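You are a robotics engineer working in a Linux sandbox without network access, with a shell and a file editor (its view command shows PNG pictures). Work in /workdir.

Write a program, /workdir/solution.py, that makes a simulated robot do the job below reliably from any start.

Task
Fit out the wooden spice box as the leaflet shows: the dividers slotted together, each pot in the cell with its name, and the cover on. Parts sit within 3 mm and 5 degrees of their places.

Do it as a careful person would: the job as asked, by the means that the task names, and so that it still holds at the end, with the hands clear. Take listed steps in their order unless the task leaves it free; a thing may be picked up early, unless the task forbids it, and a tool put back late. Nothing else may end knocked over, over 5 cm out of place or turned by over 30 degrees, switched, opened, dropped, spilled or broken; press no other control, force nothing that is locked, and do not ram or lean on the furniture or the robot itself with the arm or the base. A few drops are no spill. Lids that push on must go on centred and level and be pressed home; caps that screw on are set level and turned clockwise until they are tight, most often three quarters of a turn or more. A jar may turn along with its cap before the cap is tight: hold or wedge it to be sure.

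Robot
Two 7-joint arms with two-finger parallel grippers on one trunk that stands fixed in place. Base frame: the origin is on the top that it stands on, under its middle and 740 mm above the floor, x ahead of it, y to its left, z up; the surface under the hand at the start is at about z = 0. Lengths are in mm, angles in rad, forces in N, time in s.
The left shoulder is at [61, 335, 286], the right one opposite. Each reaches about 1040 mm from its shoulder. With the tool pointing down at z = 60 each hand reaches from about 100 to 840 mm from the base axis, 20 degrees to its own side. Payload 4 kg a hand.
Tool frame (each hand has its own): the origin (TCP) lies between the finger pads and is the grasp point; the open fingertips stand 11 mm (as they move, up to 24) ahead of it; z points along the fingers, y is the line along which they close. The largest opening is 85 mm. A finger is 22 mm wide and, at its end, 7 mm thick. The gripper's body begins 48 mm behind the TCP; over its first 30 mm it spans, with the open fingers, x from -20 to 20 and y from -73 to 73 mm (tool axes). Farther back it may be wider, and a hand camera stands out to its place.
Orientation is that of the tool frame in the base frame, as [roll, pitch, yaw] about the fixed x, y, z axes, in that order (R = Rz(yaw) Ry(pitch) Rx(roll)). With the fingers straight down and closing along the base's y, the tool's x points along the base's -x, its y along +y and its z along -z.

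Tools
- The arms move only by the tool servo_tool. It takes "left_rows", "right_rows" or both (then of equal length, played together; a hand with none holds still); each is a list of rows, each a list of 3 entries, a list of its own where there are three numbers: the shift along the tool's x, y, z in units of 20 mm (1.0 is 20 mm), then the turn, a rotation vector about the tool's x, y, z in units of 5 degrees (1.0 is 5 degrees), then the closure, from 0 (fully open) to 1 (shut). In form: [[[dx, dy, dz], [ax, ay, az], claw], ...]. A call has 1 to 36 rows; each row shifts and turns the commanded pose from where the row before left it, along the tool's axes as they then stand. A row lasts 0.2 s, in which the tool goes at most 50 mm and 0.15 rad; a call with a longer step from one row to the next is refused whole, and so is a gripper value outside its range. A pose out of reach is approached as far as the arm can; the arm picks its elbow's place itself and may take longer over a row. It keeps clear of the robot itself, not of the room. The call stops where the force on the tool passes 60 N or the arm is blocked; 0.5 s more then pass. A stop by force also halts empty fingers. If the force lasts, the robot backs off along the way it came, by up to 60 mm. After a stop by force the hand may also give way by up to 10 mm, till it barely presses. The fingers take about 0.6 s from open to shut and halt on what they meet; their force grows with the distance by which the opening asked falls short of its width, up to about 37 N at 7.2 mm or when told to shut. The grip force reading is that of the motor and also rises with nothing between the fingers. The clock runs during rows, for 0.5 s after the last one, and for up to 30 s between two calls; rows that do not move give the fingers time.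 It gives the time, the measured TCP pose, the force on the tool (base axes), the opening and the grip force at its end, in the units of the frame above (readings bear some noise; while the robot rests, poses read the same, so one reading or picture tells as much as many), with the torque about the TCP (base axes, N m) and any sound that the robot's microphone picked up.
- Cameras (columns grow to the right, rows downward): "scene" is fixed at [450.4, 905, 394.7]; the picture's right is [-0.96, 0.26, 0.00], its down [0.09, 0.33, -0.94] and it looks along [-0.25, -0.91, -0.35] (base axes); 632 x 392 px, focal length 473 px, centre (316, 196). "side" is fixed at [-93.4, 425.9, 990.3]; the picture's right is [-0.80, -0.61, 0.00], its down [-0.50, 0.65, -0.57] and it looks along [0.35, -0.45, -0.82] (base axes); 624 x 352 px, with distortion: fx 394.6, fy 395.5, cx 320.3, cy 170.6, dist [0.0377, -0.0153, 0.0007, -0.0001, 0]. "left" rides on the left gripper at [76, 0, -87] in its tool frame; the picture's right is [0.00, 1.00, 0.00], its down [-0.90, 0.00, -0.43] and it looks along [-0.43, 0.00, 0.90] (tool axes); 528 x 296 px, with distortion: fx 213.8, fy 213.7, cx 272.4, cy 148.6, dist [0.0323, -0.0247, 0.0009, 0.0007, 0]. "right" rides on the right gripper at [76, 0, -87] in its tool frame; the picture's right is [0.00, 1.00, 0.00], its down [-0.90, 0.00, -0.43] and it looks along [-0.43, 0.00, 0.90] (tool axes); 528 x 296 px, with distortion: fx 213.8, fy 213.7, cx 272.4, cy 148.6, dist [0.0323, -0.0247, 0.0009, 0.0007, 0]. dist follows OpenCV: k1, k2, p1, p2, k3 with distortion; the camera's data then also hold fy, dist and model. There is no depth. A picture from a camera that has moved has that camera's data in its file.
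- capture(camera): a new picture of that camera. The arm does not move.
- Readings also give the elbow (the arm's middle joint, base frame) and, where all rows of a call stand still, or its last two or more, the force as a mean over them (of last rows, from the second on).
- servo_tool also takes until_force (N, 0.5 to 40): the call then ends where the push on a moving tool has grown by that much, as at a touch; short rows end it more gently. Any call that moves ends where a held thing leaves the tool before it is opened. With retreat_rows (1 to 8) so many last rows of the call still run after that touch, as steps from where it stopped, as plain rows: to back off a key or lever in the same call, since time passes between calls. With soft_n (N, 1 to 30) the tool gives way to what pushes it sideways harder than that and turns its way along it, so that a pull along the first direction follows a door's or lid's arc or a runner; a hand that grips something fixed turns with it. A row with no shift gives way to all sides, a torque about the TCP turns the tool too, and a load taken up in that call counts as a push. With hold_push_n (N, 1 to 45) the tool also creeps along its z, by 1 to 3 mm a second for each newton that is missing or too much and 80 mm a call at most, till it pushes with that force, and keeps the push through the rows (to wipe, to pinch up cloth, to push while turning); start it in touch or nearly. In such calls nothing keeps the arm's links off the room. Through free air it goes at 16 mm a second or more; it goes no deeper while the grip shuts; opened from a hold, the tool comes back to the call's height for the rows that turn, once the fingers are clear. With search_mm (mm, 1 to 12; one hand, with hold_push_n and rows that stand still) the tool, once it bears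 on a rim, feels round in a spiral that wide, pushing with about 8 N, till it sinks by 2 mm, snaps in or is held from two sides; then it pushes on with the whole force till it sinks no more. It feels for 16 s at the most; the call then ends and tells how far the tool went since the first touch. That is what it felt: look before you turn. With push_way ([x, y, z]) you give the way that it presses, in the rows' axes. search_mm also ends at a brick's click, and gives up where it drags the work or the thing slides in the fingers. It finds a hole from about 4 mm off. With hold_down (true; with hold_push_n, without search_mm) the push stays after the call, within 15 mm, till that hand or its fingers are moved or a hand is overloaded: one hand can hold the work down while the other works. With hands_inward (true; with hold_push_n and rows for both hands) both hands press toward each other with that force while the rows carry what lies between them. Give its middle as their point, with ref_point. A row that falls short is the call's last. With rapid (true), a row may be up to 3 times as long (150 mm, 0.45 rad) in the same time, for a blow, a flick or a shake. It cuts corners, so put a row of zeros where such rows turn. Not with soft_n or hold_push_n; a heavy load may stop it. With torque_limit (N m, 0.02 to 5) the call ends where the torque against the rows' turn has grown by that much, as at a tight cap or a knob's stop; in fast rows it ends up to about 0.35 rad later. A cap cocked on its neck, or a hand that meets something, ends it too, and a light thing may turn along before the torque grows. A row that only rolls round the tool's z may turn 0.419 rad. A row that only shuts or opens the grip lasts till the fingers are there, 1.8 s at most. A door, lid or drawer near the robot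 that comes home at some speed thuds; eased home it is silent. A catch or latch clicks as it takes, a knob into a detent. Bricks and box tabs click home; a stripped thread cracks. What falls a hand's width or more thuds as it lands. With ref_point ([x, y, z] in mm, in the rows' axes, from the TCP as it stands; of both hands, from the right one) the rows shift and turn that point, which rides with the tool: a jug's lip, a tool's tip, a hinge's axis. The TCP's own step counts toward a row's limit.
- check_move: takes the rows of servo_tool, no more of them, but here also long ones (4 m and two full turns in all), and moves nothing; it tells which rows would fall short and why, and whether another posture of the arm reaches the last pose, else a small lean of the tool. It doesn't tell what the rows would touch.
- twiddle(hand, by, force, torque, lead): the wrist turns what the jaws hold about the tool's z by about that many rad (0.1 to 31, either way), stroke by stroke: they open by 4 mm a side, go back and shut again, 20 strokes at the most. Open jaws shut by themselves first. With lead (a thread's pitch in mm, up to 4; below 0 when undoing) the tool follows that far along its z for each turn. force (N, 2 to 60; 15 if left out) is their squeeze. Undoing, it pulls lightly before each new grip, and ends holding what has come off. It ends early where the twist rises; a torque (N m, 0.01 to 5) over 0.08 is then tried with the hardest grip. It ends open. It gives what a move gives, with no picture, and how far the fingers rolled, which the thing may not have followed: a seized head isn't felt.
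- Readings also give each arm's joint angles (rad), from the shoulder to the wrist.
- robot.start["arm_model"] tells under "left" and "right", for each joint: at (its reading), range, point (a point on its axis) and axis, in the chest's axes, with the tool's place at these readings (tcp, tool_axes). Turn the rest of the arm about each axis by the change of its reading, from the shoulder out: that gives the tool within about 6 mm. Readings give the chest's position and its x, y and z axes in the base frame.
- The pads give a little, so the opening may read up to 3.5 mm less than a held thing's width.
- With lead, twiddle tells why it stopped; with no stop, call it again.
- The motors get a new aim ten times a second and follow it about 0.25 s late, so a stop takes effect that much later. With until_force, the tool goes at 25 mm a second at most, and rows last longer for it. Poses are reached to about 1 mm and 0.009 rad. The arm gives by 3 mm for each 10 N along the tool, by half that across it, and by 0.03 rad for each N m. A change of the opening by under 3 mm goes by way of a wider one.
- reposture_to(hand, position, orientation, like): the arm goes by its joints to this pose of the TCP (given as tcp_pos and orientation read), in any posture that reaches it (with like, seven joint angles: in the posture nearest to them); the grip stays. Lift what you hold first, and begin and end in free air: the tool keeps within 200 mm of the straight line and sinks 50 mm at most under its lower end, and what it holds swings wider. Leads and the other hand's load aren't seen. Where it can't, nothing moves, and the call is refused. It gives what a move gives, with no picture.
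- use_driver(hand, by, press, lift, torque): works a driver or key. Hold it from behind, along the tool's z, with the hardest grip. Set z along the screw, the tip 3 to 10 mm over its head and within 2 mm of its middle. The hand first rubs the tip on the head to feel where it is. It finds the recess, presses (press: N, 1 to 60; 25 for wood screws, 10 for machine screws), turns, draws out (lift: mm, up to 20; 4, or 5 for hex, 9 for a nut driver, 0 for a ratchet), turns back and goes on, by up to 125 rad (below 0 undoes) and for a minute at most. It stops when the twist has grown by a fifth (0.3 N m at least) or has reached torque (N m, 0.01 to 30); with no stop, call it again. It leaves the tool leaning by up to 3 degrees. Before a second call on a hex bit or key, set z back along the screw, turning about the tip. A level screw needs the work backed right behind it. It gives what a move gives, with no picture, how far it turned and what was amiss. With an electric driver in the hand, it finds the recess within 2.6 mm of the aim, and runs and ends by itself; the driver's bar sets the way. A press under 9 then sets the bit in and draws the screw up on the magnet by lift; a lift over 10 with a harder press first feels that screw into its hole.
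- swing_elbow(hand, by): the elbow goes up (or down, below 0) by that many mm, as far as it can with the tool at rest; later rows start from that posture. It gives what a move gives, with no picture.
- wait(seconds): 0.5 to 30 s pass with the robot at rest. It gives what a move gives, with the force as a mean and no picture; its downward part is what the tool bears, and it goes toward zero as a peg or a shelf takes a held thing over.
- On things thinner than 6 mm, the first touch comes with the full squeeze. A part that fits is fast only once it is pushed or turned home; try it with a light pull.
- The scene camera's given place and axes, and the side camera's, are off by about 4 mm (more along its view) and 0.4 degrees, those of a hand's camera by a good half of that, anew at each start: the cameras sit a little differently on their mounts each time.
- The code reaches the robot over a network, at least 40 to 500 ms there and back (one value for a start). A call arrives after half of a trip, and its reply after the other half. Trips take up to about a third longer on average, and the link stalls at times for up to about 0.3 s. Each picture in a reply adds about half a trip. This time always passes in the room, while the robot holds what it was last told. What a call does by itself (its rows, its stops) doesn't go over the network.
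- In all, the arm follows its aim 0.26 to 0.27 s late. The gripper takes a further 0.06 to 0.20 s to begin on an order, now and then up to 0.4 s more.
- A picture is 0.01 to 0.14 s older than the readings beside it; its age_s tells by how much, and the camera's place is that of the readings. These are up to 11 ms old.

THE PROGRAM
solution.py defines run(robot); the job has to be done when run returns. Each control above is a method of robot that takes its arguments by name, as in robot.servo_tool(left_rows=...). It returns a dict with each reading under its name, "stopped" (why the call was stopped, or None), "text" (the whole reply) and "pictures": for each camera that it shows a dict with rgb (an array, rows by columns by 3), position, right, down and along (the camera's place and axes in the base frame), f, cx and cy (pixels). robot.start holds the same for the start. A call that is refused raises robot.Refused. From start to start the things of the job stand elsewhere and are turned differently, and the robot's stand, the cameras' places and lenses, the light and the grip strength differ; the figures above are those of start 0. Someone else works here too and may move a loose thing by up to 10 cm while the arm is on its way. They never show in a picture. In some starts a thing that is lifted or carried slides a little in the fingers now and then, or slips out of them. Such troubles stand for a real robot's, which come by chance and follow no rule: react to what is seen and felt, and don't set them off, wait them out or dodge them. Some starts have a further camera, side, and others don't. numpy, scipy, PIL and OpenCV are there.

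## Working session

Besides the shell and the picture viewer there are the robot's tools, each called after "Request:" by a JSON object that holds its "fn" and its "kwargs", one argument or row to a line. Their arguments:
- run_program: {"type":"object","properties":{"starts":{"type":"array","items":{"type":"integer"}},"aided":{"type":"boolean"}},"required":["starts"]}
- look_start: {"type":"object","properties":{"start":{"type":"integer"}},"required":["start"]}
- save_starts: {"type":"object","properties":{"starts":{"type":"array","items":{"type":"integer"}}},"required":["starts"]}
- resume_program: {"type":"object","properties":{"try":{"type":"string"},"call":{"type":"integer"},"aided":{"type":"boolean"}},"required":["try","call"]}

Start 0 reads:
clock: 0.0
left_tcp_pos: [537.7, 79.1, 308.8]
left_orientation: [-3.141, 0.0, -3.141]
left_ft_force: [1.1, 0.7, -0.9]
left_wrist_torque: [-0.03, -0.03, 0.03]
left_finger_gap: 85.3
left_grasp_force: 0.1
left_joint angles: [0.255, 0.611, -0.461, 1.063, 0.258, 1.52, 2.487]
left_elbow: [294.5, 275.9, 634.4]
right_tcp_pos: [523.5, -395.6, 248.0]
right_orientation: [-3.141, 0.002, -3.141]
right_ft_force: [0.6, 0.4, -0.2]
right_wrist_torque: [0.0, -0.02, 0.04]
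right_finger_gap: 85.2
right_grasp_force: 0.1
right_joint angles: [0.447, 0.541, 0.948, 1.531, -0.449, 1.3, -2.587]
right_elbow: [260.3, -242.9, 642.4]
chest position: [-0.1, -0.0, 285.8]
chest axes: [[1.0, 0.0, 0.0], [0.0, 1.0, 0.0], [0.0, 0.0, 1.0]]
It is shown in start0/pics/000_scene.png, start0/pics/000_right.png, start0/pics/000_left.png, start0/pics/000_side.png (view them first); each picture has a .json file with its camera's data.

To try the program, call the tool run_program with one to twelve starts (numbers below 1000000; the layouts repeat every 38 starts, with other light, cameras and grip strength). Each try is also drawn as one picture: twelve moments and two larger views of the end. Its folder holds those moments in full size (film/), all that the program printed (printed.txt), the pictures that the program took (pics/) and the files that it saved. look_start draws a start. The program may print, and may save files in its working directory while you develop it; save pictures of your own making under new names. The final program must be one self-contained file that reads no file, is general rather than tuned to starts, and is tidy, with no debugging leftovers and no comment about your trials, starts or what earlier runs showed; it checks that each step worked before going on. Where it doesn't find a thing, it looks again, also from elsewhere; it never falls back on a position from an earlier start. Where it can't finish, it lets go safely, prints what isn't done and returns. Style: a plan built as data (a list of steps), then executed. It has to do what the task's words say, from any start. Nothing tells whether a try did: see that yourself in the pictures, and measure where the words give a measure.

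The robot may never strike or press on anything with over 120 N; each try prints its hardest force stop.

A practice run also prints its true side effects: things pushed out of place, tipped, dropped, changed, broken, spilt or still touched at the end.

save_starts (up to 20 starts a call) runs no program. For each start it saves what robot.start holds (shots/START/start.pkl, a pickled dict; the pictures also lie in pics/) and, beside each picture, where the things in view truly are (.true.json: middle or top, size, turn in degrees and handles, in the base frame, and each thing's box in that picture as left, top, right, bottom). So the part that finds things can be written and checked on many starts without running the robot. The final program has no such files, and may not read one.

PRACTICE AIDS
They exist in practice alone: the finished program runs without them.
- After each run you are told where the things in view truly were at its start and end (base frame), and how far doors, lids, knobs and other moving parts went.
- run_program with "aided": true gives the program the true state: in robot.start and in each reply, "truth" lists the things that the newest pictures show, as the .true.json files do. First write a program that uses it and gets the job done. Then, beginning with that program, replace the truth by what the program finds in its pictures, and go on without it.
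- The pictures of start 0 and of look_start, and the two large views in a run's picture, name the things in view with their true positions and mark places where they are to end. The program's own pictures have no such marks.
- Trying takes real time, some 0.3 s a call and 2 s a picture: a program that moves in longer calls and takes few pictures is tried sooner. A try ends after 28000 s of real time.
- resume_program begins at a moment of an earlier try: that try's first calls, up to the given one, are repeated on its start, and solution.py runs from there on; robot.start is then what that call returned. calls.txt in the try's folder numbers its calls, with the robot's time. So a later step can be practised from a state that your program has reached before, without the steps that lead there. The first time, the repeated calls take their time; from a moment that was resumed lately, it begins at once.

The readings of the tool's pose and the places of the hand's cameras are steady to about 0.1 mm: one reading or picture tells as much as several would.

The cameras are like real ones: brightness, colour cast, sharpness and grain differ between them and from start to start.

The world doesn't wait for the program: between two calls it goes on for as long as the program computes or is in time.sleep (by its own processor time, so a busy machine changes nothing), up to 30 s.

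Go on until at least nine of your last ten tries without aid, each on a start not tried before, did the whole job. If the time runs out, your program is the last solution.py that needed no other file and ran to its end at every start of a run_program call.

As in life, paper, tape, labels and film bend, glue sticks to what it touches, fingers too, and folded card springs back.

```bash
cd /workdir; ls -laR . | head -50; nproc; free -g; python3 -c "import sys,cv2,numpy,scipy;print(sys.version,cv2.__version__,numpy.__version__,scipy.__version__)"; cat start0/pics/*.json
```

```text
.:
total 16
drwxr-xr-x  4 agent agent 4096 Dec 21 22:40 .
drwxr-xr-x 22 root  root  4096 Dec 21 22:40 ..
drwxr-xr-x  2 agent agent 4096 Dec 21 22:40 pics
drwxr-xr-x  3 agent agent 4096 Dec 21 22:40 start0

./pics:
total 8
drwxr-xr-x 2 agent agent 4096 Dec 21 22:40 .
drwxr-xr-x 4 agent agent 4096 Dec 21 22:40 ..

./start0:
total 12
drwxr-xr-x 3 agent agent 4096 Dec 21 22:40 .
drwxr-xr-x 4 agent agent 4096 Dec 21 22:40 ..
drwxr-xr-x 2 agent agent 4096 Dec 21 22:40 pics

./start0/pics:
total 1072
drwxr-xr-x 2 agent agent   4096 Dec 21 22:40 .
drwxr-xr-x 3 agent agent   4096 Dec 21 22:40 ..
-rw-r--r-- 1 agent agent    268 Jan  1  1970 000_left.json
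-rw-r--r-- 1 agent agent 217877 Jan  1  1970 000_left.png
-rw-r--r-- 1 agent agent    268 Jan  1  1970 000_right.json
-rw-r--r-- 1 agent agent 196616 Jan  1  1970 000_right.png
-rw-r--r-- 1 agent agent    194 Jan  1  1970 000_scene.json
-rw-r--r-- 1 agent agent 341578 Jan  1  1970 000_scene.png
-rw-r--r-- 1 agent agent    274 Jan  1  1970 000_side.json
-rw-r--r-- 1 agent agent 305115 Jan  1  1970 000_side.png
2
               total        used        free      shared  buff/cache   available
Mem:               3           0           3           0           0           3
Swap:              0           0           0
3.13.15 (main, Aug  5 2026, 12:25:43) [GCC 15.3.0] 4.12.0 2.3.5 1.16.1
{"position": [462.0, 78.5, 395.9], "right": [0.0002, 1.0, 0.0004], "down": [0.9032, -0.0004, 0.4293], "along": [0.4293, 0.0003, -0.9032], "f": 213.8, "cx": 272.4, "cy": 148.6, "fy": 213.7, "dist": [0.0323, -0.0247, 0.0009, 0.0007, 0], "model": "radial", "age_s": 0.02}{"position": [447.5, -396.4, 333.2], "right": [0.0, 1.0, 0.0001], "down": [0.9028, -0.0001, 0.4302], "along": [0.4302, 0.0001, -0.9028], "f": 213.8, "cx": 272.4, "cy": 148.6, "fy": 213.7, "dist": [0.0323, -0.0247, 0.0009, 0.0007, 0], "model": "radial", "age_s": 0.023}{"position": [450.4, 905.0, 394.7], "right": [-0.9646, 0.2637, 0.0], "down": [0.091, 0.3329, -0.9386], "along": [-0.2475, -0.9053, -0.3451], "f": 472.9, "cx": 316.0, "cy": 196.0, "age_s": 0.075}{"position": [-93.4, 425.9, 990.3], "right": [-0.7952, -0.6064, 0.0], "down": [-0.4984, 0.6535, -0.5697], "along": [0.3455, -0.453, -0.8218], "f": 394.6, "cx": 320.3, "cy": 170.6, "fy": 395.5, "dist": [0.0377, -0.0153, 0.0007, -0.0001, 0], "model": "radial", "age_s": 0.084}
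```

View /workdir/start0/pics/000_scene.png

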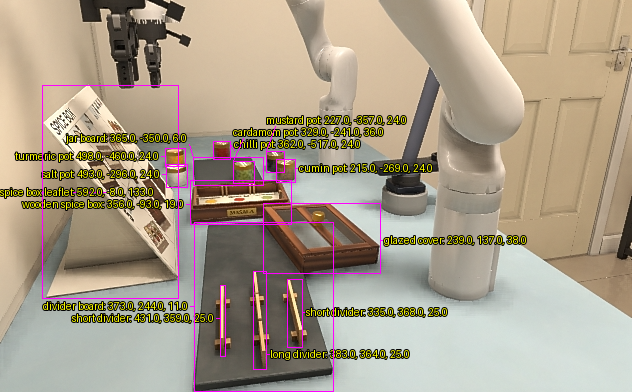

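View /workdir/start0/pics/000_right.png

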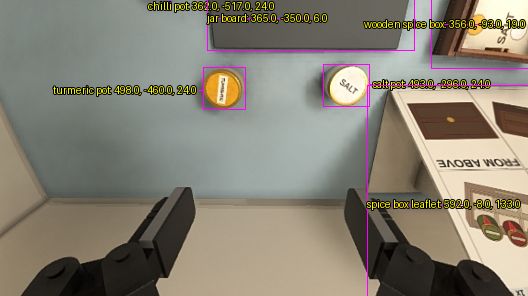

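View /workdir/start0/pics/000_left.png

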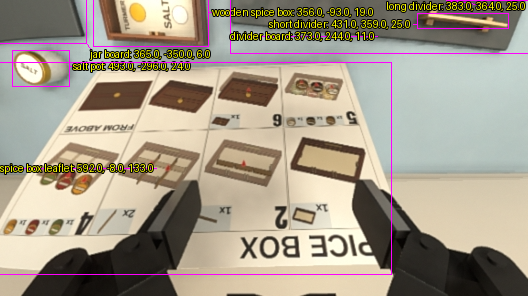

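View /workdir/start0/pics/000_side.png

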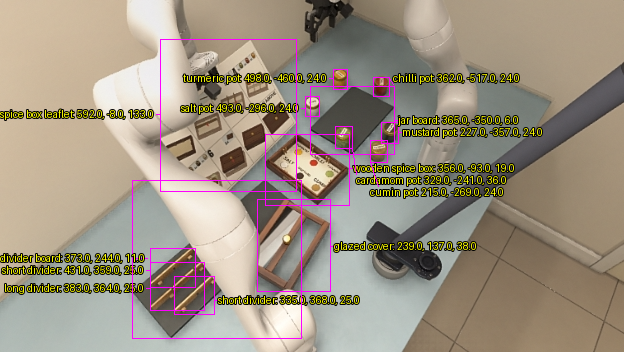

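Request:
{"fn": "save_starts", "kwargs": {
  "starts": [0,1,2,3,4,5,6,7,8,9,10,11,12,13,14,15,16,17,18,19]
}}

```text
shots/0: start.pkl, pics/000_scene.true.json, pics/000_right.true.json, pics/000_left.true.json, pics/000_side.true.json
shots/1: start.pkl, pics/000_scene.true.json, pics/000_right.true.json, pics/000_left.true.json, pics/000_side.true.json
shots/2: start.pkl, pics/000_scene.true.json, pics/000_right.true.json, pics/000_left.true.json, pics/000_side.true.json
shots/3: start.pkl, pics/000_scene.true.json, pics/000_right.true.json, pics/000_left.true.json, pics/000_side.true.json
shots/4: start.pkl, pics/000_scene.true.json, pics/000_right.true.json, pics/000_left.true.json, pics/000_side.true.json
shots/5: start.pkl, pics/000_scene.true.json, pics/000_right.true.json, pics/000_left.true.json, pics/000_side.true.json
shots/6: start.pkl, pics/000_scene.true.json, pics/000_right.true.json, pics/000_left.true.json, pics/000_side.true.json
shots/7: start.pkl, pics/000_scene.true.json, pics/000_right.true.json, pics/000_left.true.json, pics/000_side.true.json
shots/8: start.pkl, pics/000_scene.true.json, pics/000_right.true.json, pics/000_left.true.json, pics/000_side.true.json
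shots/9: start.pkl, pics/000_scene.true.json, pics/000_right.true.json, pics/000_left.true.json, pics/000_side.true.json
shots/10: start.pkl, pics/000_scene.true.json, pics/000_right.true.json, pics/000_left.true.json, pics/000_side.true.json
shots/11: start.pkl, pics/000_scene.true.json, pics/000_right.true.json, pics/000_left.true.json, pics/000_side.true.json
shots/12: start.pkl, pics/000_scene.true.json, pics/000_right.true.json, pics/000_left.true.json, pics/000_side.true.json
shots/13: start.pkl, pics/000_scene.true.json, pics/000_right.true.json, pics/000_left.true.json, pics/000_side.true.json
shots/14: start.pkl, pics/000_scene.true.json, pics/000_right.true.json, pics/000_left.true.json, pics/000_side.true.json
shots/15: start.pkl, pics/000_scene.true.json, pics/000_right.true.json, pics/000_left.true.json, pics/000_side.true.json
shots/16: start.pkl, pics/000_scene.true.json, pics/000_right.true.json, pics/000_left.true.json, pics/000_side.true.json
shots/17: start.pkl, pics/000_scene.true.json, pics/000_right.true.json, pics/000_left.true.json, pics/000_side.true.json
shots/18: start.pkl, pics/000_scene.true.json, pics/000_right.true.json, pics/000_left.true.json, pics/000_side.true.json
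shots/19: start.pkl, pics/000_scene.true.json, pics/000_right.true.json, pics/000_left.true.json, pics/000_side.true.json
```

Request:
{"fn": "save_starts", "kwargs": {
  "starts": [20,21,22,23,24,25,26,27,28,29,30,31,32,33,34,35,36,37]
}}

```text
shots/20: start.pkl, pics/000_scene.true.json, pics/000_right.true.json, pics/000_left.true.json, pics/000_side.true.json
shots/21: start.pkl, pics/000_scene.true.json, pics/000_right.true.json, pics/000_left.true.json, pics/000_side.true.json
shots/22: start.pkl, pics/000_scene.true.json, pics/000_right.true.json, pics/000_left.true.json, pics/000_side.true.json
shots/23: start.pkl, pics/000_scene.true.json, pics/000_right.true.json, pics/000_left.true.json, pics/000_side.true.json
shots/24: start.pkl, pics/000_scene.true.json, pics/000_right.true.json, pics/000_left.true.json, pics/000_side.true.json
shots/25: start.pkl, pics/000_scene.true.json, pics/000_right.true.json, pics/000_left.true.json, pics/000_side.true.json
shots/26: start.pkl, pics/000_scene.true.json, pics/000_right.true.json, pics/000_left.true.json, pics/000_side.true.json
shots/27: start.pkl, pics/000_scene.true.json, pics/000_right.true.json, pics/000_left.true.json, pics/000_side.true.json
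shots/28: start.pkl, pics/000_scene.true.json, pics/000_right.true.json, pics/000_left.true.json, pics/000_side.true.json
shots/29: start.pkl, pics/000_scene.true.json, pics/000_right.true.json, pics/000_left.true.json, pics/000_side.true.json
shots/30: start.pkl, pics/000_scene.true.json, pics/000_right.true.json, pics/000_left.true.json, pics/000_side.true.json
shots/31: start.pkl, pics/000_scene.true.json, pics/000_right.true.json, pics/000_left.true.json, pics/000_side.true.json
shots/32: start.pkl, pics/000_scene.true.json, pics/000_right.true.json, pics/000_left.true.json, pics/000_side.true.json
shots/33: start.pkl, pics/000_scene.true.json, pics/000_right.true.json, pics/000_left.true.json, pics/000_side.true.json
shots/34: start.pkl, pics/000_scene.true.json, pics/000_right.true.json, pics/000_left.true.json, pics/000_side.true.json
shots/35: start.pkl, pics/000_scene.true.json, pics/000_right.true.json, pics/000_left.true.json, pics/000_side.true.json
shots/36: start.pkl, pics/000_scene.true.json, pics/000_right.true.json, pics/000_left.true.json, pics/000_side.true.json
shots/37: start.pkl, pics/000_scene.true.json, pics/000_right.true.json, pics/000_left.true.json, pics/000_side.true.json
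```

```bash
cd /workdir; ls shots/0 shots/0/pics; cat shots/0/pics/000_scene.true.json; python3 -c "
import pickle
d=pickle.load(open('shots/0/start.pkl','rb'))
for k,v in d.items():
    if k=='pictures':
        for c,p in v.items(): print(c,{a:(b if a!='rgb' else b.shape) for a,b in p.items()})
    else: print(k,repr(v))
"
```

```text
shots/0:
pics
start.pkl

shots/0/pics:
000_left.json
000_left.png
000_left.true.json
000_right.json
000_right.png
000_right.true.json
000_scene.json
000_scene.png
000_scene.true.json
000_side.json
000_side.png
000_side.true.json
{"time_s": 0.0, "things": [{"name": "wooden spice box", "centre": [356.0, -93.0, 19.0], "size": [208.0, 144.0, 38.0], "yaw": 177.0, "tilt": 0, "foot_top_z": [0.0, 38.0], "box": [190, 180, 291, 224]}, {"name": "long divider", "centre": [383.0, 364.0, 25.0], "size": [187.0, 4.0, 26.0], "yaw": -95.0, "tilt": 0, "foot_top_z": [12.0, 38.0], "box": [253, 271, 266, 369]}, {"name": "short divider", "centre": [335.0, 368.0, 25.0], "size": [123.0, 4.0, 26.0], "yaw": -95.0, "tilt": 0, "foot_top_z": [12.0, 38.0], "box": [287, 279, 302, 347]}, {"name": "short divider", "centre": [431.0, 359.0, 25.0], "size": [123.0, 4.0, 26.0], "yaw": -95.0, "tilt": 0, "foot_top_z": [12.0, 38.0], "box": [220, 285, 225, 356]}, {"name": "turmeric pot", "centre": [498.0, -460.0, 24.0], "size": [50.0, 50.0, 48.0], "yaw": -11.0, "tilt": 0, "foot_top_z": [0.0, 48.0], "box": [165, 148, 185, 166]}, {"name": "chilli pot", "centre": [362.0, -517.0, 24.0], "size": [50.0, 50.0, 48.0], "yaw": 122.0, "tilt": 0, "foot_top_z": [0.0, 48.0], "box": [213, 141, 230, 159]}, {"name": "cardamom pot", "centre": [329.0, -241.0, 36.0], "size": [50.0, 50.0, 48.0], "yaw": 99.0, "tilt": 0, "foot_top_z": [12.0, 60.0], "box": [233, 161, 254, 183]}, {"name": "salt pot", "centre":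 [493.0, -296.0, 24.0], "size": [50.0, 50.0, 48.0], "yaw": 56.0, "tilt": 0, "foot_top_z": [0.0, 48.0], "box": [166, 164, 187, 187]}, {"name": "mustard pot", "centre": [227.0, -357.0, 24.0], "size": [50.0, 50.0, 48.0], "yaw": 93.0, "tilt": 0, "foot_top_z": [0.0, 48.0], "box": [266, 151, 284, 172]}, {"name": "cumin pot", "centre": [215.0, -269.0, 24.0], "size": [50.0, 50.0, 48.0], "yaw": -129.0, "tilt": 0, "foot_top_z": [0.0, 48.0], "box": [276, 159, 295, 182]}, {"name": "glazed cover", "centre": [239.0, 137.0, 38.0], "size": [208.0, 144.0, 59.0], "yaw": 98.0, "tilt": 5, "foot_top_z": [0.0, 75.0], "box": [263, 203, 380, 273]}, {"name": "spice box leaflet", "centre": [592.0, -8.0, 133.0], "size": [420.0, 193.0, 265.0], "yaw": -88.0, "tilt": 0, "foot_top_z": [0.0, 265.0], "box": [42, 85, 178, 298]}, {"name": "jar board", "centre": [365.0, -350.0, 6.0], "size": [250.0, 170.0, 12.0], "yaw": -90.0, "tilt": 0, "foot_top_z": [0.0, 12.0], "box": [193, 157, 263, 185]}, {"name": "divider board", "centre": [373.0, 244.0, 11.0], "size": [450.0, 160.0, 21.0], "yaw": -95.0, "tilt": 0, "foot_top_z": [0.0, 21.0], "box": [194, 222, 333, 391]}]}stopped None
text 'clock: 0.0\nleft_tcp_pos: [537.7, 79.1, 308.8]\nleft_orientation: [-3.141, 0.0, -3.141]\nleft_ft_force: [1.1, 0.7, -0.9]\nleft_wrist_torque: [-0.03, -0.03, 0.03]\nleft_finger_gap: 85.3\nleft_grasp_force: 0.1\nleft_joint angles: [0.255, 0.611, -0.461, 1.063, 0.258, 1.52, 2.487]\nleft_elbow: [294.5, 275.9, 634.4]\nright_tcp_pos: [523.5, -395.6, 248.0]\nright_orientation: [-3.141, 0.002, -3.141]\nright_ft_force: [0.6, 0.4, -0.2]\nright_wrist_torque: [0.0, -0.02, 0.04]\nright_finger_gap: 85.2\nright_grasp_force: 0.1\nright_joint angles: [0.447, 0.541, 0.948, 1.531, -0.449, 1.3, -2.587]\nright_elbow: [260.3, -242.9, 642.4]\nchest position: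 [-0.1, -0.0, 285.8]\nchest axes: [[1.0, 0.0, 0.0], [0.0, 1.0, 0.0], [0.0, 0.0, 1.0]]'
clock 0.0
left_tcp_pos [537.7, 79.1, 308.8]
left_orientation [-3.141, 0.0, -3.141]
left_ft_force [1.1, 0.7, -0.9]
left_wrist_torque [-0.03, -0.03, 0.03]
left_finger_gap 85.3
left_grasp_force 0.1
left_joint angles [0.255, 0.611, -0.461, 1.063, 0.258, 1.52, 2.487]
left_elbow [294.5, 275.9, 634.4]
right_tcp_pos [523.5, -395.6, 248.0]
right_orientation [-3.141, 0.002, -3.141]
right_ft_force [0.6, 0.4, -0.2]
right_wrist_torque [0.0, -0.02, 0.04]
right_finger_gap 85.2
right_grasp_force 0.1
right_joint angles [0.447, 0.541, 0.948, 1.531, -0.449, 1.3, -2.587]
right_elbow [260.3, -242.9, 642.4]
chest position [-0.1, -0.0, 285.8]
chest axes [[1.0, 0.0, 0.0], [0.0, 1.0, 0.0], [0.0, 0.0, 1.0]]
scene {'position': array([450.4, 905. , 394.7]), 'right': array([-0.9646,  0.2637,  0.    ]), 'down': array([ 0.091 ,  0.3329, -0.9386]), 'along': array([-0.2475, -0.9053, -0.3451]), 'f': 472.9, 'cx': 316.0, 'cy': 196.0, 'age_s': 0.075, 'rgb': (392, 632, 3)}
right {'position': array([ 447.5, -396.4,  333.2]), 'right': array([0.e+00, 1.e+00, 1.e-04]), 'down': array([ 9.028e-01, -1.000e-04,  4.302e-01]), 'along': array([ 4.302e-01,  1.000e-04, -9.028e-01]), 'f': 213.8, 'cx': 272.4, 'cy': 148.6, 'fy': 213.7, 'dist': array([ 0.0323, -0.0247,  0.0009,  0.0007,  0.    ]), 'model': 'radial', 'age_s': 0.023, 'rgb': (296, 528, 3)}
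left {'position': array([462. ,  78.5, 395.9]), 'right': array([2.e-04, 1.e+00, 4.e-04]), 'down': array([ 9.032e-01, -4.000e-04,  4.293e-01]), 'along': array([ 4.293e-01,  3.000e-04, -9.032e-01]), 'f': 213.8, 'cx': 272.4, 'cy': 148.6, 'fy': 213.7, 'dist': array([ 0.0323, -0.0247,  0.0009,  0.0007,  0.    ]), 'model': 'radial', 'age_s': 0.02, 'rgb': (296, 528, 3)}
side {'position': array([-93.4, 425.9, 990.3]), 'right': array([-0.7952, -0.6064,  0.    ]), 'down': array([-0.4984,  0.6535, -0.5697]), 'along': array([ 0.3455, -0.453 , -0.8218]), 'f': 394.6, 'cx': 320.3, 'cy': 170.6, 'fy': 395.5, 'dist': array([ 0.0377, -0.0153,  0.0007, -0.0001,  0.    ]), 'model': 'radial', 'age_s': 0.084, 'rgb': (352, 624, 3)}
arm_model {'left': {'at': [0.25552, 0.61017, -0.46077, 1.06273, 0.25796, 1.52105, 2.48657], 'range': [[-3.05433, 3.05433], [-2.19911, 2.19911], [-3.05433, 3.05433], [0.03491, 2.53073], [-3.05433, 3.05433], [-2.04204, 2.04204], [-3.05433, 3.05433]], 'point': [[60.0, 330.0, -128.3], [61.4, 335.2, 0.0], [179.6, 310.9, 172.5], [292.5, 275.5, 346.5], [453.9, 143.7, 337.8], [537.7, 79.1, 332.5], [537.6, 79.0, 165.1]], 'axis': [[0.0, 0.0, -1.0], [0.2528, 0.9675, 0.0], [0.5543, -0.1448, 0.8196], [0.5791, 0.7745, -0.2548], [0.792, -0.6085, -0.0497], [0.6093, 0.793, -0.0001], [0.0, -0.0001, -1.0]], 'slides': [False, False, False, False, False, False, False], 'tcp': [537.6, 79.0, 23.0], 'tool_axes': [[-1.0, 0.0, 0.0], [0.0, 1.0, -0.0001], [0.0, -0.0001, -1.0]]}, 'right': {'at': [0.4468, 0.54105, 0.94824, 1.53048, -0.44925, 1.30097, -2.5871], 'range': [[-3.05433, 3.05433], [-2.19911, 2.19911], [-3.05433, 3.05433], [0.03491, 2.53073], [-3.05433, 3.05433], [-2.04204, 2.04204], [-3.05433, 3.05433]], 'point': [[60.0, -330.0, -128.3], [62.3, -334.8, 0.0], [162.8, -293.8, 180.4], [262.9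, -241.7, 358.0], [436.2, -342.1, 300.0], [523.1, -395.7, 271.9], [523.4, -395.6, 104.4]], 'axis': [[0.0, 0.0, 1.0], [-0.4321, 0.9018, 0.0], [-0.4644, -0.2225, -0.8572], [0.376, 0.8268, -0.4184], [-0.8199, 0.5072, 0.2656], [0.5262, 0.8504, 0.0004], [-0.001, 0.0001, 1.0]], 'slides': [False, False, False, False, False, False, False], 'tcp': [523.5, -395.6, -37.6], 'tool_axes': [[-1.0, -0.0004, -0.001], [-0.0004, 1.0, -0.0001], [0.001, -0.0001, -1.0]]}}
```

```bash
cd /workdir; mkdir -p tools; cat > tools/tab.py <<'E'
import json,glob,pickle,sys
for s in range(38):
    th={}
    for c in ['scene','side','left','right']:
        try: d=json.load(open(f'shots/{s}/pics/000_{c}.true.json'))
        except Exception as e: continue
        for t in d['things']:
            th[(t['name'],tuple(t['centre']))]=t
    st=pickle.load(open(f'shots/{s}/start.pkl','rb'))
    print('==',s,list(st['pictures']),st['left_tcp_pos'],st['right_tcp_pos'],st['chest position'],st['pictures']['scene']['position'])
    for k,t in th.items():
        print('   ',t['name'],t['centre'],t['size'],t['yaw'],t['tilt'],t['foot_top_z'])
E
python3 tools/tab.py > tools/tab.txt; head -150 tools/tab.txt
```

```text
== 0 ['scene', 'right', 'left', 'side'] [537.7, 79.1, 308.8] [523.5, -395.6, 248.0] [-0.1, -0.0, 285.8] [450.4 905.  394.7]
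    wooden spice box [356.0, -93.0, 19.0] [208.0, 144.0, 38.0] 177.0 0 [0.0, 38.0]
    long divider [383.0, 364.0, 25.0] [187.0, 4.0, 26.0] -95.0 0 [12.0, 38.0]
    short divider [335.0, 368.0, 25.0] [123.0, 4.0, 26.0] -95.0 0 [12.0, 38.0]
    short divider [431.0, 359.0, 25.0] [123.0, 4.0, 26.0] -95.0 0 [12.0, 38.0]
    turmeric pot [498.0, -460.0, 24.0] [50.0, 50.0, 48.0] -11.0 0 [0.0, 48.0]
    chilli pot [362.0, -517.0, 24.0] [50.0, 50.0, 48.0] 122.0 0 [0.0, 48.0]
    cardamom pot [329.0, -241.0, 36.0] [50.0, 50.0, 48.0] 99.0 0 [12.0, 60.0]
    salt pot [493.0, -296.0, 24.0] [50.0, 50.0, 48.0] 56.0 0 [0.0, 48.0]
    mustard pot [227.0, -357.0, 24.0] [50.0, 50.0, 48.0] 93.0 0 [0.0, 48.0]
    cumin pot [215.0, -269.0, 24.0] [50.0, 50.0, 48.0] -129.0 0 [0.0, 48.0]
    glazed cover [239.0, 137.0, 38.0] [208.0, 144.0, 59.0] 98.0 5 [0.0, 75.0]
    spice box leaflet [592.0, -8.0, 133.0] [420.0, 193.0, 265.0] -88.0 0 [0.0, 265.0]
    jar board [365.0, -350.0, 6.0] [250.0, 170.0, 12.0] -90.0 0 [0.0, 12.0]
    divider board [373.0, 244.0, 11.0] [450.0, 160.0, 21.0] -95.0 0 [0.0, 21.0]
== 1 ['scene', 'right', 'left', 'side'] [374.6, -34.5, 248.5] [460.8, -530.7, 314.8] [-0.0, -0.2, 285.8] [ 84.1 885.3 381.4]
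    wooden spice box [307.0, -130.0, 19.0] [208.0, 144.0, 38.0] -142.0 0 [0.0, 38.0]
    long divider [415.0, 350.0, 25.0] [187.0, 4.0, 26.0] -90.0 0 [12.0, 38.0]
    short divider [367.0, 350.0, 25.0] [123.0, 4.0, 26.0] -90.0 0 [12.0, 38.0]
    short divider [463.0, 350.0, 25.0] [123.0, 4.0, 26.0] -90.0 0 [12.0, 38.0]
    turmeric pot [548.0, -483.0, 24.0] [50.0, 50.0, 48.0] -106.0 0 [0.0, 48.0]
    chilli pot [255.0, -313.0, 24.0] [50.0, 50.0, 48.0] 96.0 0 [0.0, 48.0]
    cardamom pot [268.0, -392.0, 24.0] [50.0, 50.0, 48.0] 79.0 0 [0.0, 48.0]
    salt pot [364.0, -549.0, 30.0] [50.0, 50.0, 48.0] -74.0 17 [-2.0, 62.0]
    mustard pot [286.0, -521.0, 24.0] [50.0, 50.0, 48.0] -165.0 0 [0.0, 48.0]
    cumin pot [479.0, -320.0, 36.0] [50.0, 50.0, 48.0] -156.0 0 [12.0, 60.0]
    glazed cover [261.0, 149.0, 37.0] [208.0, 144.0, 59.0] -32.0 3 [0.0, 74.0]
    spice box leaflet [651.0, -120.0, 133.0] [420.0, 193.0, 265.0] -89.0 0 [0.0, 265.0]
    jar board [415.0, -400.0, 6.0] [250.0, 170.0, 12.0] -90.0 0 [0.0, 12.0]
    divider board [415.0, 230.0, 11.0] [450.0, 160.0, 21.0] -90.0 0 [0.0, 21.0]
== 2 ['scene', 'right', 'left', 'side'] [543.2, 25.2, 313.9] [409.8, -357.4, 332.2] [0.1, -0.0, 285.7] [210.5 873.7 499.8]
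    wooden spice box [335.0, -130.0, 19.0] [208.0, 144.0, 38.0] -90.0 0 [0.0, 38.0]
    long divider [421.0, 348.0, 25.0] [187.0, 4.0, 26.0] -89.0 0 [12.0, 38.0]
    short divider [373.0, 347.0, 25.0] [123.0, 4.0, 26.0] -89.0 0 [12.0, 38.0]
    short divider [469.0, 349.0, 25.0] [123.0, 4.0, 26.0] -89.0 0 [12.0, 38.0]
    turmeric pot [490.0, -409.0, 36.0] [50.0, 50.0, 48.0] -96.0 0 [12.0, 60.0]
    chilli pot [373.0, -552.0, 24.0] [50.0, 50.0, 48.0] 74.0 0 [0.0, 48.0]
    cardamom pot [478.0, -328.0, 36.0] [50.0, 50.0, 48.0] -145.0 0 [12.0, 60.0]
    salt pot [281.0, -334.0, 24.0] [50.0, 50.0, 48.0] -12.0 0 [0.0, 48.0]
    mustard pot [509.0, -549.0, 24.0] [50.0, 50.0, 48.0] 2.0 0 [0.0, 48.0]
    cumin pot [372.0, -344.0, 36.0] [50.0, 50.0, 48.0] 31.0 0 [12.0, 60.0]
    glazed cover [263.0, 116.0, 37.0] [208.0, 144.0, 59.0] -162.0 3 [0.0, 73.0]
    spice box leaflet [638.0, -19.0, 133.0] [420.0, 193.0, 265.0] -89.0 0 [0.0, 265.0]
    jar board [415.0, -400.0, 6.0] [250.0, 170.0, 12.0] -90.0 0 [0.0, 12.0]
    divider board [423.0, 228.0, 11.0] [450.0, 160.0, 21.0] -89.0 0 [0.0, 21.0]
== 3 ['scene', 'right', 'left', 'side'] [542.1, -40.4, 292.1] [452.0, -601.4, 290.0] [0.0, -0.1, 286.0] [ 41.7 863.7 427.1]
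    wooden spice box [300.0, -86.0, 19.0] [208.0, 144.0, 38.0] 178.0 0 [0.0, 38.0]
    long divider [315.0, 350.0, 25.0] [187.0, 4.0, 26.0] -90.0 0 [12.0, 38.0]
    short divider [267.0, 350.0, 25.0] [123.0, 4.0, 26.0] -90.0 0 [12.0, 38.0]
    short divider [363.0, 350.0, 25.0] [123.0, 4.0, 26.0] -90.0 0 [12.0, 38.0]
    turmeric pot [457.0, -423.0, 24.0] [50.0, 50.0, 48.0] 59.0 0 [0.0, 48.0]
    chilli pot [172.0, -232.0, 24.0] [50.0, 50.0, 48.0] 108.0 0 [0.0, 48.0]
    cardamom pot [286.0, -324.0, 36.0] [50.0, 50.0, 48.0] 36.0 0 [12.0, 60.0]
    salt pot [242.0, -454.0, 36.0] [50.0, 50.0, 48.0] -24.0 0 [12.0, 60.0]
    mustard pot [263.0, -580.0, 24.0] [50.0, 50.0, 48.0] 133.0 0 [0.0, 48.0]
    cumin pot [359.0, -210.0, 24.0] [50.0, 50.0, 48.0] -148.0 0 [0.0, 48.0]
    glazed cover [184.0, 121.0, 38.0] [208.0, 144.0, 59.0] 11.0 4 [0.0, 76.0]
    spice box leaflet [533.0, -57.0, 133.0] [420.0, 193.0, 265.0] -92.0 0 [0.0, 265.0]
    jar board [315.0, -400.0, 6.0] [250.0, 170.0, 12.0] -90.0 0 [0.0, 12.0]
== 4 ['scene', 'right', 'left', 'side'] [376.1, -3.5, 272.5] [435.3, -497.2, 334.8] [0.0, -0.0, 285.7] [-832.4   81.2  702.9]
    wooden spice box [442.0, -300.0, 19.0] [208.0, 144.0, 38.0] 141.0 0 [0.0, 38.0]
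    long divider [187.0, 117.0, 25.0] [187.0, 4.0, 26.0] -45.0 0 [12.0, 38.0]
    short divider [153.0, 83.0, 25.0] [123.0, 4.0, 26.0] -45.0 0 [12.0, 38.0]
    short divider [221.0, 151.0, 25.0] [123.0, 4.0, 26.0] -45.0 0 [12.0, 38.0]
    turmeric pot [794.0, -560.0, 24.0] [50.0, 50.0, 48.0] -6.0 0 [0.0, 48.0]
    chilli pot [600.0, -489.0, 25.0] [50.0, 50.0, 48.0] 129.0 90 [-9.0, 59.0]
    cardamom pot [627.0, -246.0, 25.0] [50.0, 50.0, 48.0] -135.0 90 [-11.0, 60.0]
    salt pot [877.0, -493.0, 24.0] [50.0, 50.0, 48.0] -50.0 0 [0.0, 48.0]
    mustard pot [537.0, -480.0, 24.0] [50.0, 50.0, 48.0] -3.0 0 [0.0, 48.0]
    cumin pot [573.0, -186.0, 24.0] [50.0, 50.0, 48.0] 15.0 0 [0.0, 48.0]
    glazed cover [302.0, -130.0, 40.0] [208.0, 144.0, 59.0] 42.0 6 [0.0, 81.0]
    divider board [272.0, 32.0, 11.0] [450.0, 160.0, 21.0] -45.0 0 [0.0, 21.0]
    spice box leaflet [627.0, -19.0, 133.0] [420.0, 193.0, 265.0] -44.0 0 [0.0, 265.0]
    jar board [718.0, -407.0, 6.0] [250.0, 170.0, 12.0] -44.0 0 [0.0, 12.0]
== 5 ['scene', 'right', 'left', 'side'] [376.1, -2.7, 279.1] [423.5, -462.6, 339.3] [-0.1, 0.0, 285.8] [-1337.8  1405.2   511. ]
    wooden spice box [335.0, -130.0, 19.0] [208.0, 144.0, 38.0] -90.0 0 [0.0, 38.0]
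    long divider [415.0, 346.0, 25.0] [187.0, 4.0, 26.0] -88.0 0 [12.0, 38.0]
    short divider [368.0, 345.0, 25.0] [123.0, 4.0, 26.0] -88.0 0 [12.0, 38.0]
    short divider [463.0, 348.0, 25.0] [123.0, 4.0, 26.0] -88.0 0 [12.0, 38.0]
    turmeric pot [430.0, -512.0, 36.0] [50.0, 50.0, 48.0] 17.0 0 [12.0, 60.0]
    chilli pot [273.0, -355.0, 24.0] [50.0, 50.0, 48.0] 100.0 0 [0.0, 48.0]
    cardamom pot [480.0, -414.0, 36.0] [50.0, 50.0, 48.0] -166.0 0 [12.0, 60.0]
    salt pot [452.0, -85.0, 24.0] [50.0, 50.0, 48.0] -109.0 0 [0.0, 48.0]
    mustard pot [352.0, -495.0, 36.0] [50.0, 50.0, 48.0] 105.0 0 [12.0, 60.0]
    cumin pot [479.0, -318.0, 36.0] [50.0, 50.0, 48.0] -54.0 0 [12.0, 60.0]
    glazed cover [273.0, 91.0, 37.0] [208.0, 144.0, 59.0] 179.0 4 [0.0, 73.0]
    spice box leaflet [632.0, -21.0, 133.0] [420.0, 193.0, 265.0] -87.0 0 [0.0, 265.0]
    jar board [419.0, -405.0, 6.0] [250.0, 170.0, 12.0] -91.0 0 [0.0, 12.0]
    divider board [420.0, 226.0, 11.0] [450.0, 160.0, 21.0] -88.0 0 [0.0, 21.0]
== 6 ['scene', 'right', 'left', 'side'] [543.4, 13.0, 309.2] [391.4, -377.4, 291.1] [-0.2, -0.0, 285.9] [633.6 862.4 332.1]
    wooden spice box [331.0, -131.0, 19.0] [208.0, 144.0, 38.0] -86.0 0 [0.0, 38.0]
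    long divider [415.0, 350.0, 25.0] [187.0, 4.0, 26.0] -90.0 0 [12.0, 38.0]
    short divider [367.0, 350.0, 25.0] [123.0, 4.0, 26.0] -90.0 0 [12.0, 38.0]
    short divider [463.0, 350.0, 25.0] [123.0, 4.0, 26.0] -90.0 0 [12.0, 38.0]
    turmeric pot [303.0, -301.0, 24.0] [50.0, 50.0, 48.0] 147.0 0 [0.0, 48.0]
    chilli pot [369.0, -545.0, 30.0] [50.0, 50.0, 48.0] -57.0 20 [-4.0, 65.0]
    cardamom pot [484.0, -219.0, 25.0] [50.0, 50.0, 48.0] -5.0 90 [-9.0, 58.0]
    salt pot [268.0, -436.0, 24.0] [50.0, 50.0, 48.0] -118.0 0 [0.0, 48.0]
    mustard pot [480.0, -551.0, 29.0] [50.0, 50.0, 48.0] -102.0 16 [-2.0, 61.0]
    cumin pot [472.0, -117.0, 24.0] [50.0, 50.0, 48.0] 126.0 0 [0.0, 48.0]
    glazed cover [244.0, 145.0, 36.0] [208.0, 144.0, 59.0] -27.0 3 [0.0, 73.0]
    spice box leaflet [646.0, -73.0, 133.0] [420.0, 193.0, 265.0] -89.0 0 [0.0, 265.0]
    jar board [415.0, -400.0, 6.0] [250.0, 170.0, 12.0] -90.0 0 [0.0, 12.0]
    divider board [415.0, 230.0, 11.0] [450.0, 160.0, 21.0] -90.0 0 [0.0, 21.0]
== 7 ['scene', 'right', 'left', 'side'] [374.4, 36.6, 280.2] [476.9, -516.7, 349.6] [0.0, 0.2, 285.7] [ 82.3 872.8 441.5]
    wooden spice box [386.0, -131.0, 19.0] [208.0, 144.0, 38.0] 153.0 0 [0.0, 38.0]
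    long divider [415.0, 350.0, 25.0] [187.0, 4.0, 26.0] -90.0 0 [12.0, 38.0]
    short divider [367.0, 350.0, 25.0] [123.0, 4.0, 26.0] -90.0 0 [12.0, 38.0]
    short divider [463.0, 350.0, 25.0] [123.0, 4.0, 26.0] -90.0 0 [12.0, 38.0]
    turmeric pot [468.0, -306.0, 36.0] [50.0, 50.0, 48.0] -143.0 0 [12.0, 60.0]
    chilli pot [558.0, -342.0, 24.0] [50.0, 50.0, 48.0] -123.0 0 [0.0, 48.0]
    cardamom pot [289.0, -346.0, 24.0] [50.0, 50.0, 48.0] 105.0 0 [0.0, 48.0]
    salt pot [371.0, -515.0, 36.0] [50.0, 50.0, 48.0] 132.0 0 [12.0, 60.0]
    mustard pot [496.0, -570.0, 24.0] [50.0, 50.0, 48.0] -174.0 0 [0.0, 48.0]
    cumin pot [418.0, -382.0, 36.0] [50.0, 50.0, 48.0] -179.0 0 [12.0, 60.0]
    glazed cover [285.0, 98.0, 38.0] [208.0, 144.0, 59.0] 0.0 5 [0.0, 75.0]
    divider board [415.0, 230.0, 11.0] [450.0, 160.0, 21.0] -90.0 0 [0.0, 21.0]
    spice box leaflet [645.0, -53.0, 133.0] [420.0, 193.0, 265.0] -90.0 0 [0.0, 265.0]
    jar board [415.0, -400.0, 6.0] [250.0, 170.0, 12.0] -90.0 0 [0.0, 12.0]
== 8 ['scene', 'right', 'left', 'side'] [375.7, -17.2, 265.2] [363.9, -514.6, 351.8] [-0.1, 0.1, 285.7] [-381.7  363.5  521.3]
    wooden spice box [399.0, -279.0, 19.0] [208.0, 144.0, 38.0] -45.0 0 [0.0, 38.0]
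    long divider [122.0, 114.0, 25.0] [187.0, 4.0, 26.0] -47.0 0 [12.0, 38.0]
    short divider [87.0, 81.0, 25.0] [123.0, 4.0, 26.0] -47.0 0 [12.0, 38.0]
    short divider [157.0, 147.0, 25.0] [123.0, 4.0, 26.0] -47.0 0 [12.0, 38.0]
    turmeric pot [524.0, -244.0, 24.0] [50.0, 50.0, 48.0] 127.0 0 [0.0, 48.0]
    chilli pot [706.0, -488.0, 36.0] [50.0, 50.0, 48.0] -144.0 0 [12.0, 60.0]
    cardamom pot [722.0, -295.0, 24.0] [50.0, 50.0, 48.0] 62.0 0 [0.0, 48.0]
    salt pot [448.0, -463.0, 24.0] [50.0, 50.0, 48.0] -60.0 0 [0.0, 48.0]
    mustard pot [696.0, -632.0, 24.0] [50.0, 50.0, 48.0] -155.0 0 [0.0, 48.0]
    cumin pot [678.0, -385.0, 36.0] [50.0, 50.0, 48.0] -25.0 0 [12.0, 60.0]
    glazed cover [251.0, -76.0, 42.0] [208.0, 144.0, 59.0] 147.0 0 [12.0, 71.0]
    spice box leaflet [546.0, 1.0, 133.0] [420.0, 193.0, 265.0] -43.0 0 [0.0, 265.0]
    divider board [204.0, 27.0, 11.0] [450.0, 160.0, 21.0] -47.0 0 [0.0, 21.0]
== 9 ['scene', 'right', 'left', 'side'] [540.9, 51.9, 308.3] [406.4, -361.3, 318.2] [0.1, -0.0, 285.5] [224.1 875.8 509.3]
    wooden spice box [296.0, -119.0, 19.0] [208.0, 144.0, 38.0] -180.0 0 [0.0, 38.0]
    long divider [370.0, 360.0, 25.0] [187.0, 4.0, 26.0] -94.0 0 [12.0, 38.0]
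    short divider [323.0, 364.0, 25.0] [123.0, 4.0, 26.0] -94.0 0 [12.0, 38.0]
    short divider [418.0, 357.0, 25.0] [123.0, 4.0, 26.0] -94.0 0 [12.0, 38.0]
    turmeric pot [325.0, -241.0, 36.0] [50.0, 50.0, 48.0] -1.0 0 [12.0, 60.0]
    chilli pot [501.0, -409.0, 24.0] [50.0, 50.0, 48.0] -89.0 0 [0.0, 48.0]
    cardamom pot [512.0, -332.0, 24.0] [50.0, 50.0, 48.0] -41.0 0 [0.0, 48.0]
    salt pot [412.0, -286.0, 36.0] [50.0, 50.0, 48.0] 174.0 0 [12.0, 60.0]
    mustard pot [329.0, -517.0, 24.0] [50.0, 50.0, 48.0] 62.0 0 [0.0, 48.0]
    cumin pot [212.0, -370.0, 24.0] [50.0, 50.0, 48.0] 156.0 0 [0.0, 48.0]
    glazed cover [298.0, 149.0, 42.0] [208.0, 144.0, 59.0] -89.0 0 [12.0, 71.0]
    spice box leaflet [583.0, -46.0, 133.0] [420.0, 193.0, 265.0] -92.0 0 [0.0, 265.0]
    jar board [365.0, -350.0, 6.0] [250.0, 170.0, 12.0] -90.0 0 [0.0, 12.0]
    divider board [361.0, 241.0, 11.0] [450.0, 160.0, 21.0] -94.0 0 [0.0, 21.0]
== 10 ['scene', 'right', 'left', 'side'] [535.6, 91.6, 274.3] [522.0, -476.7, 294.8] [-0.2, -0.0, 285.9] [  24.4 1265.5  440.3]
    wooden spice box [326.0, -93.0, 19.0] [208.0, 144.0, 38.0] -18.0 0 [0.0, 38.0]
```

```bash
cd /workdir; mkdir -p tmp; python3 -c "
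import cv2,numpy as np
ims=[cv2.resize(cv2.imread(f'shots/{s}/pics/000_scene.png'),(632,392)) for s in range(12)]
cv2.imwrite('tmp/a.png',np.vstack([np.hstack(ims[i*3:i*3+3]) for i in range(4)]))
ims=[cv2.resize(cv2.imread(f'shots/{s}/pics/000_side.png'),(624,352)) for s in range(12)]
cv2.imwrite('tmp/b.png',np.vstack([np.hstack(ims[i*3:i*3+3]) for i in range(4)]))
"
```

```text
(no output)
```

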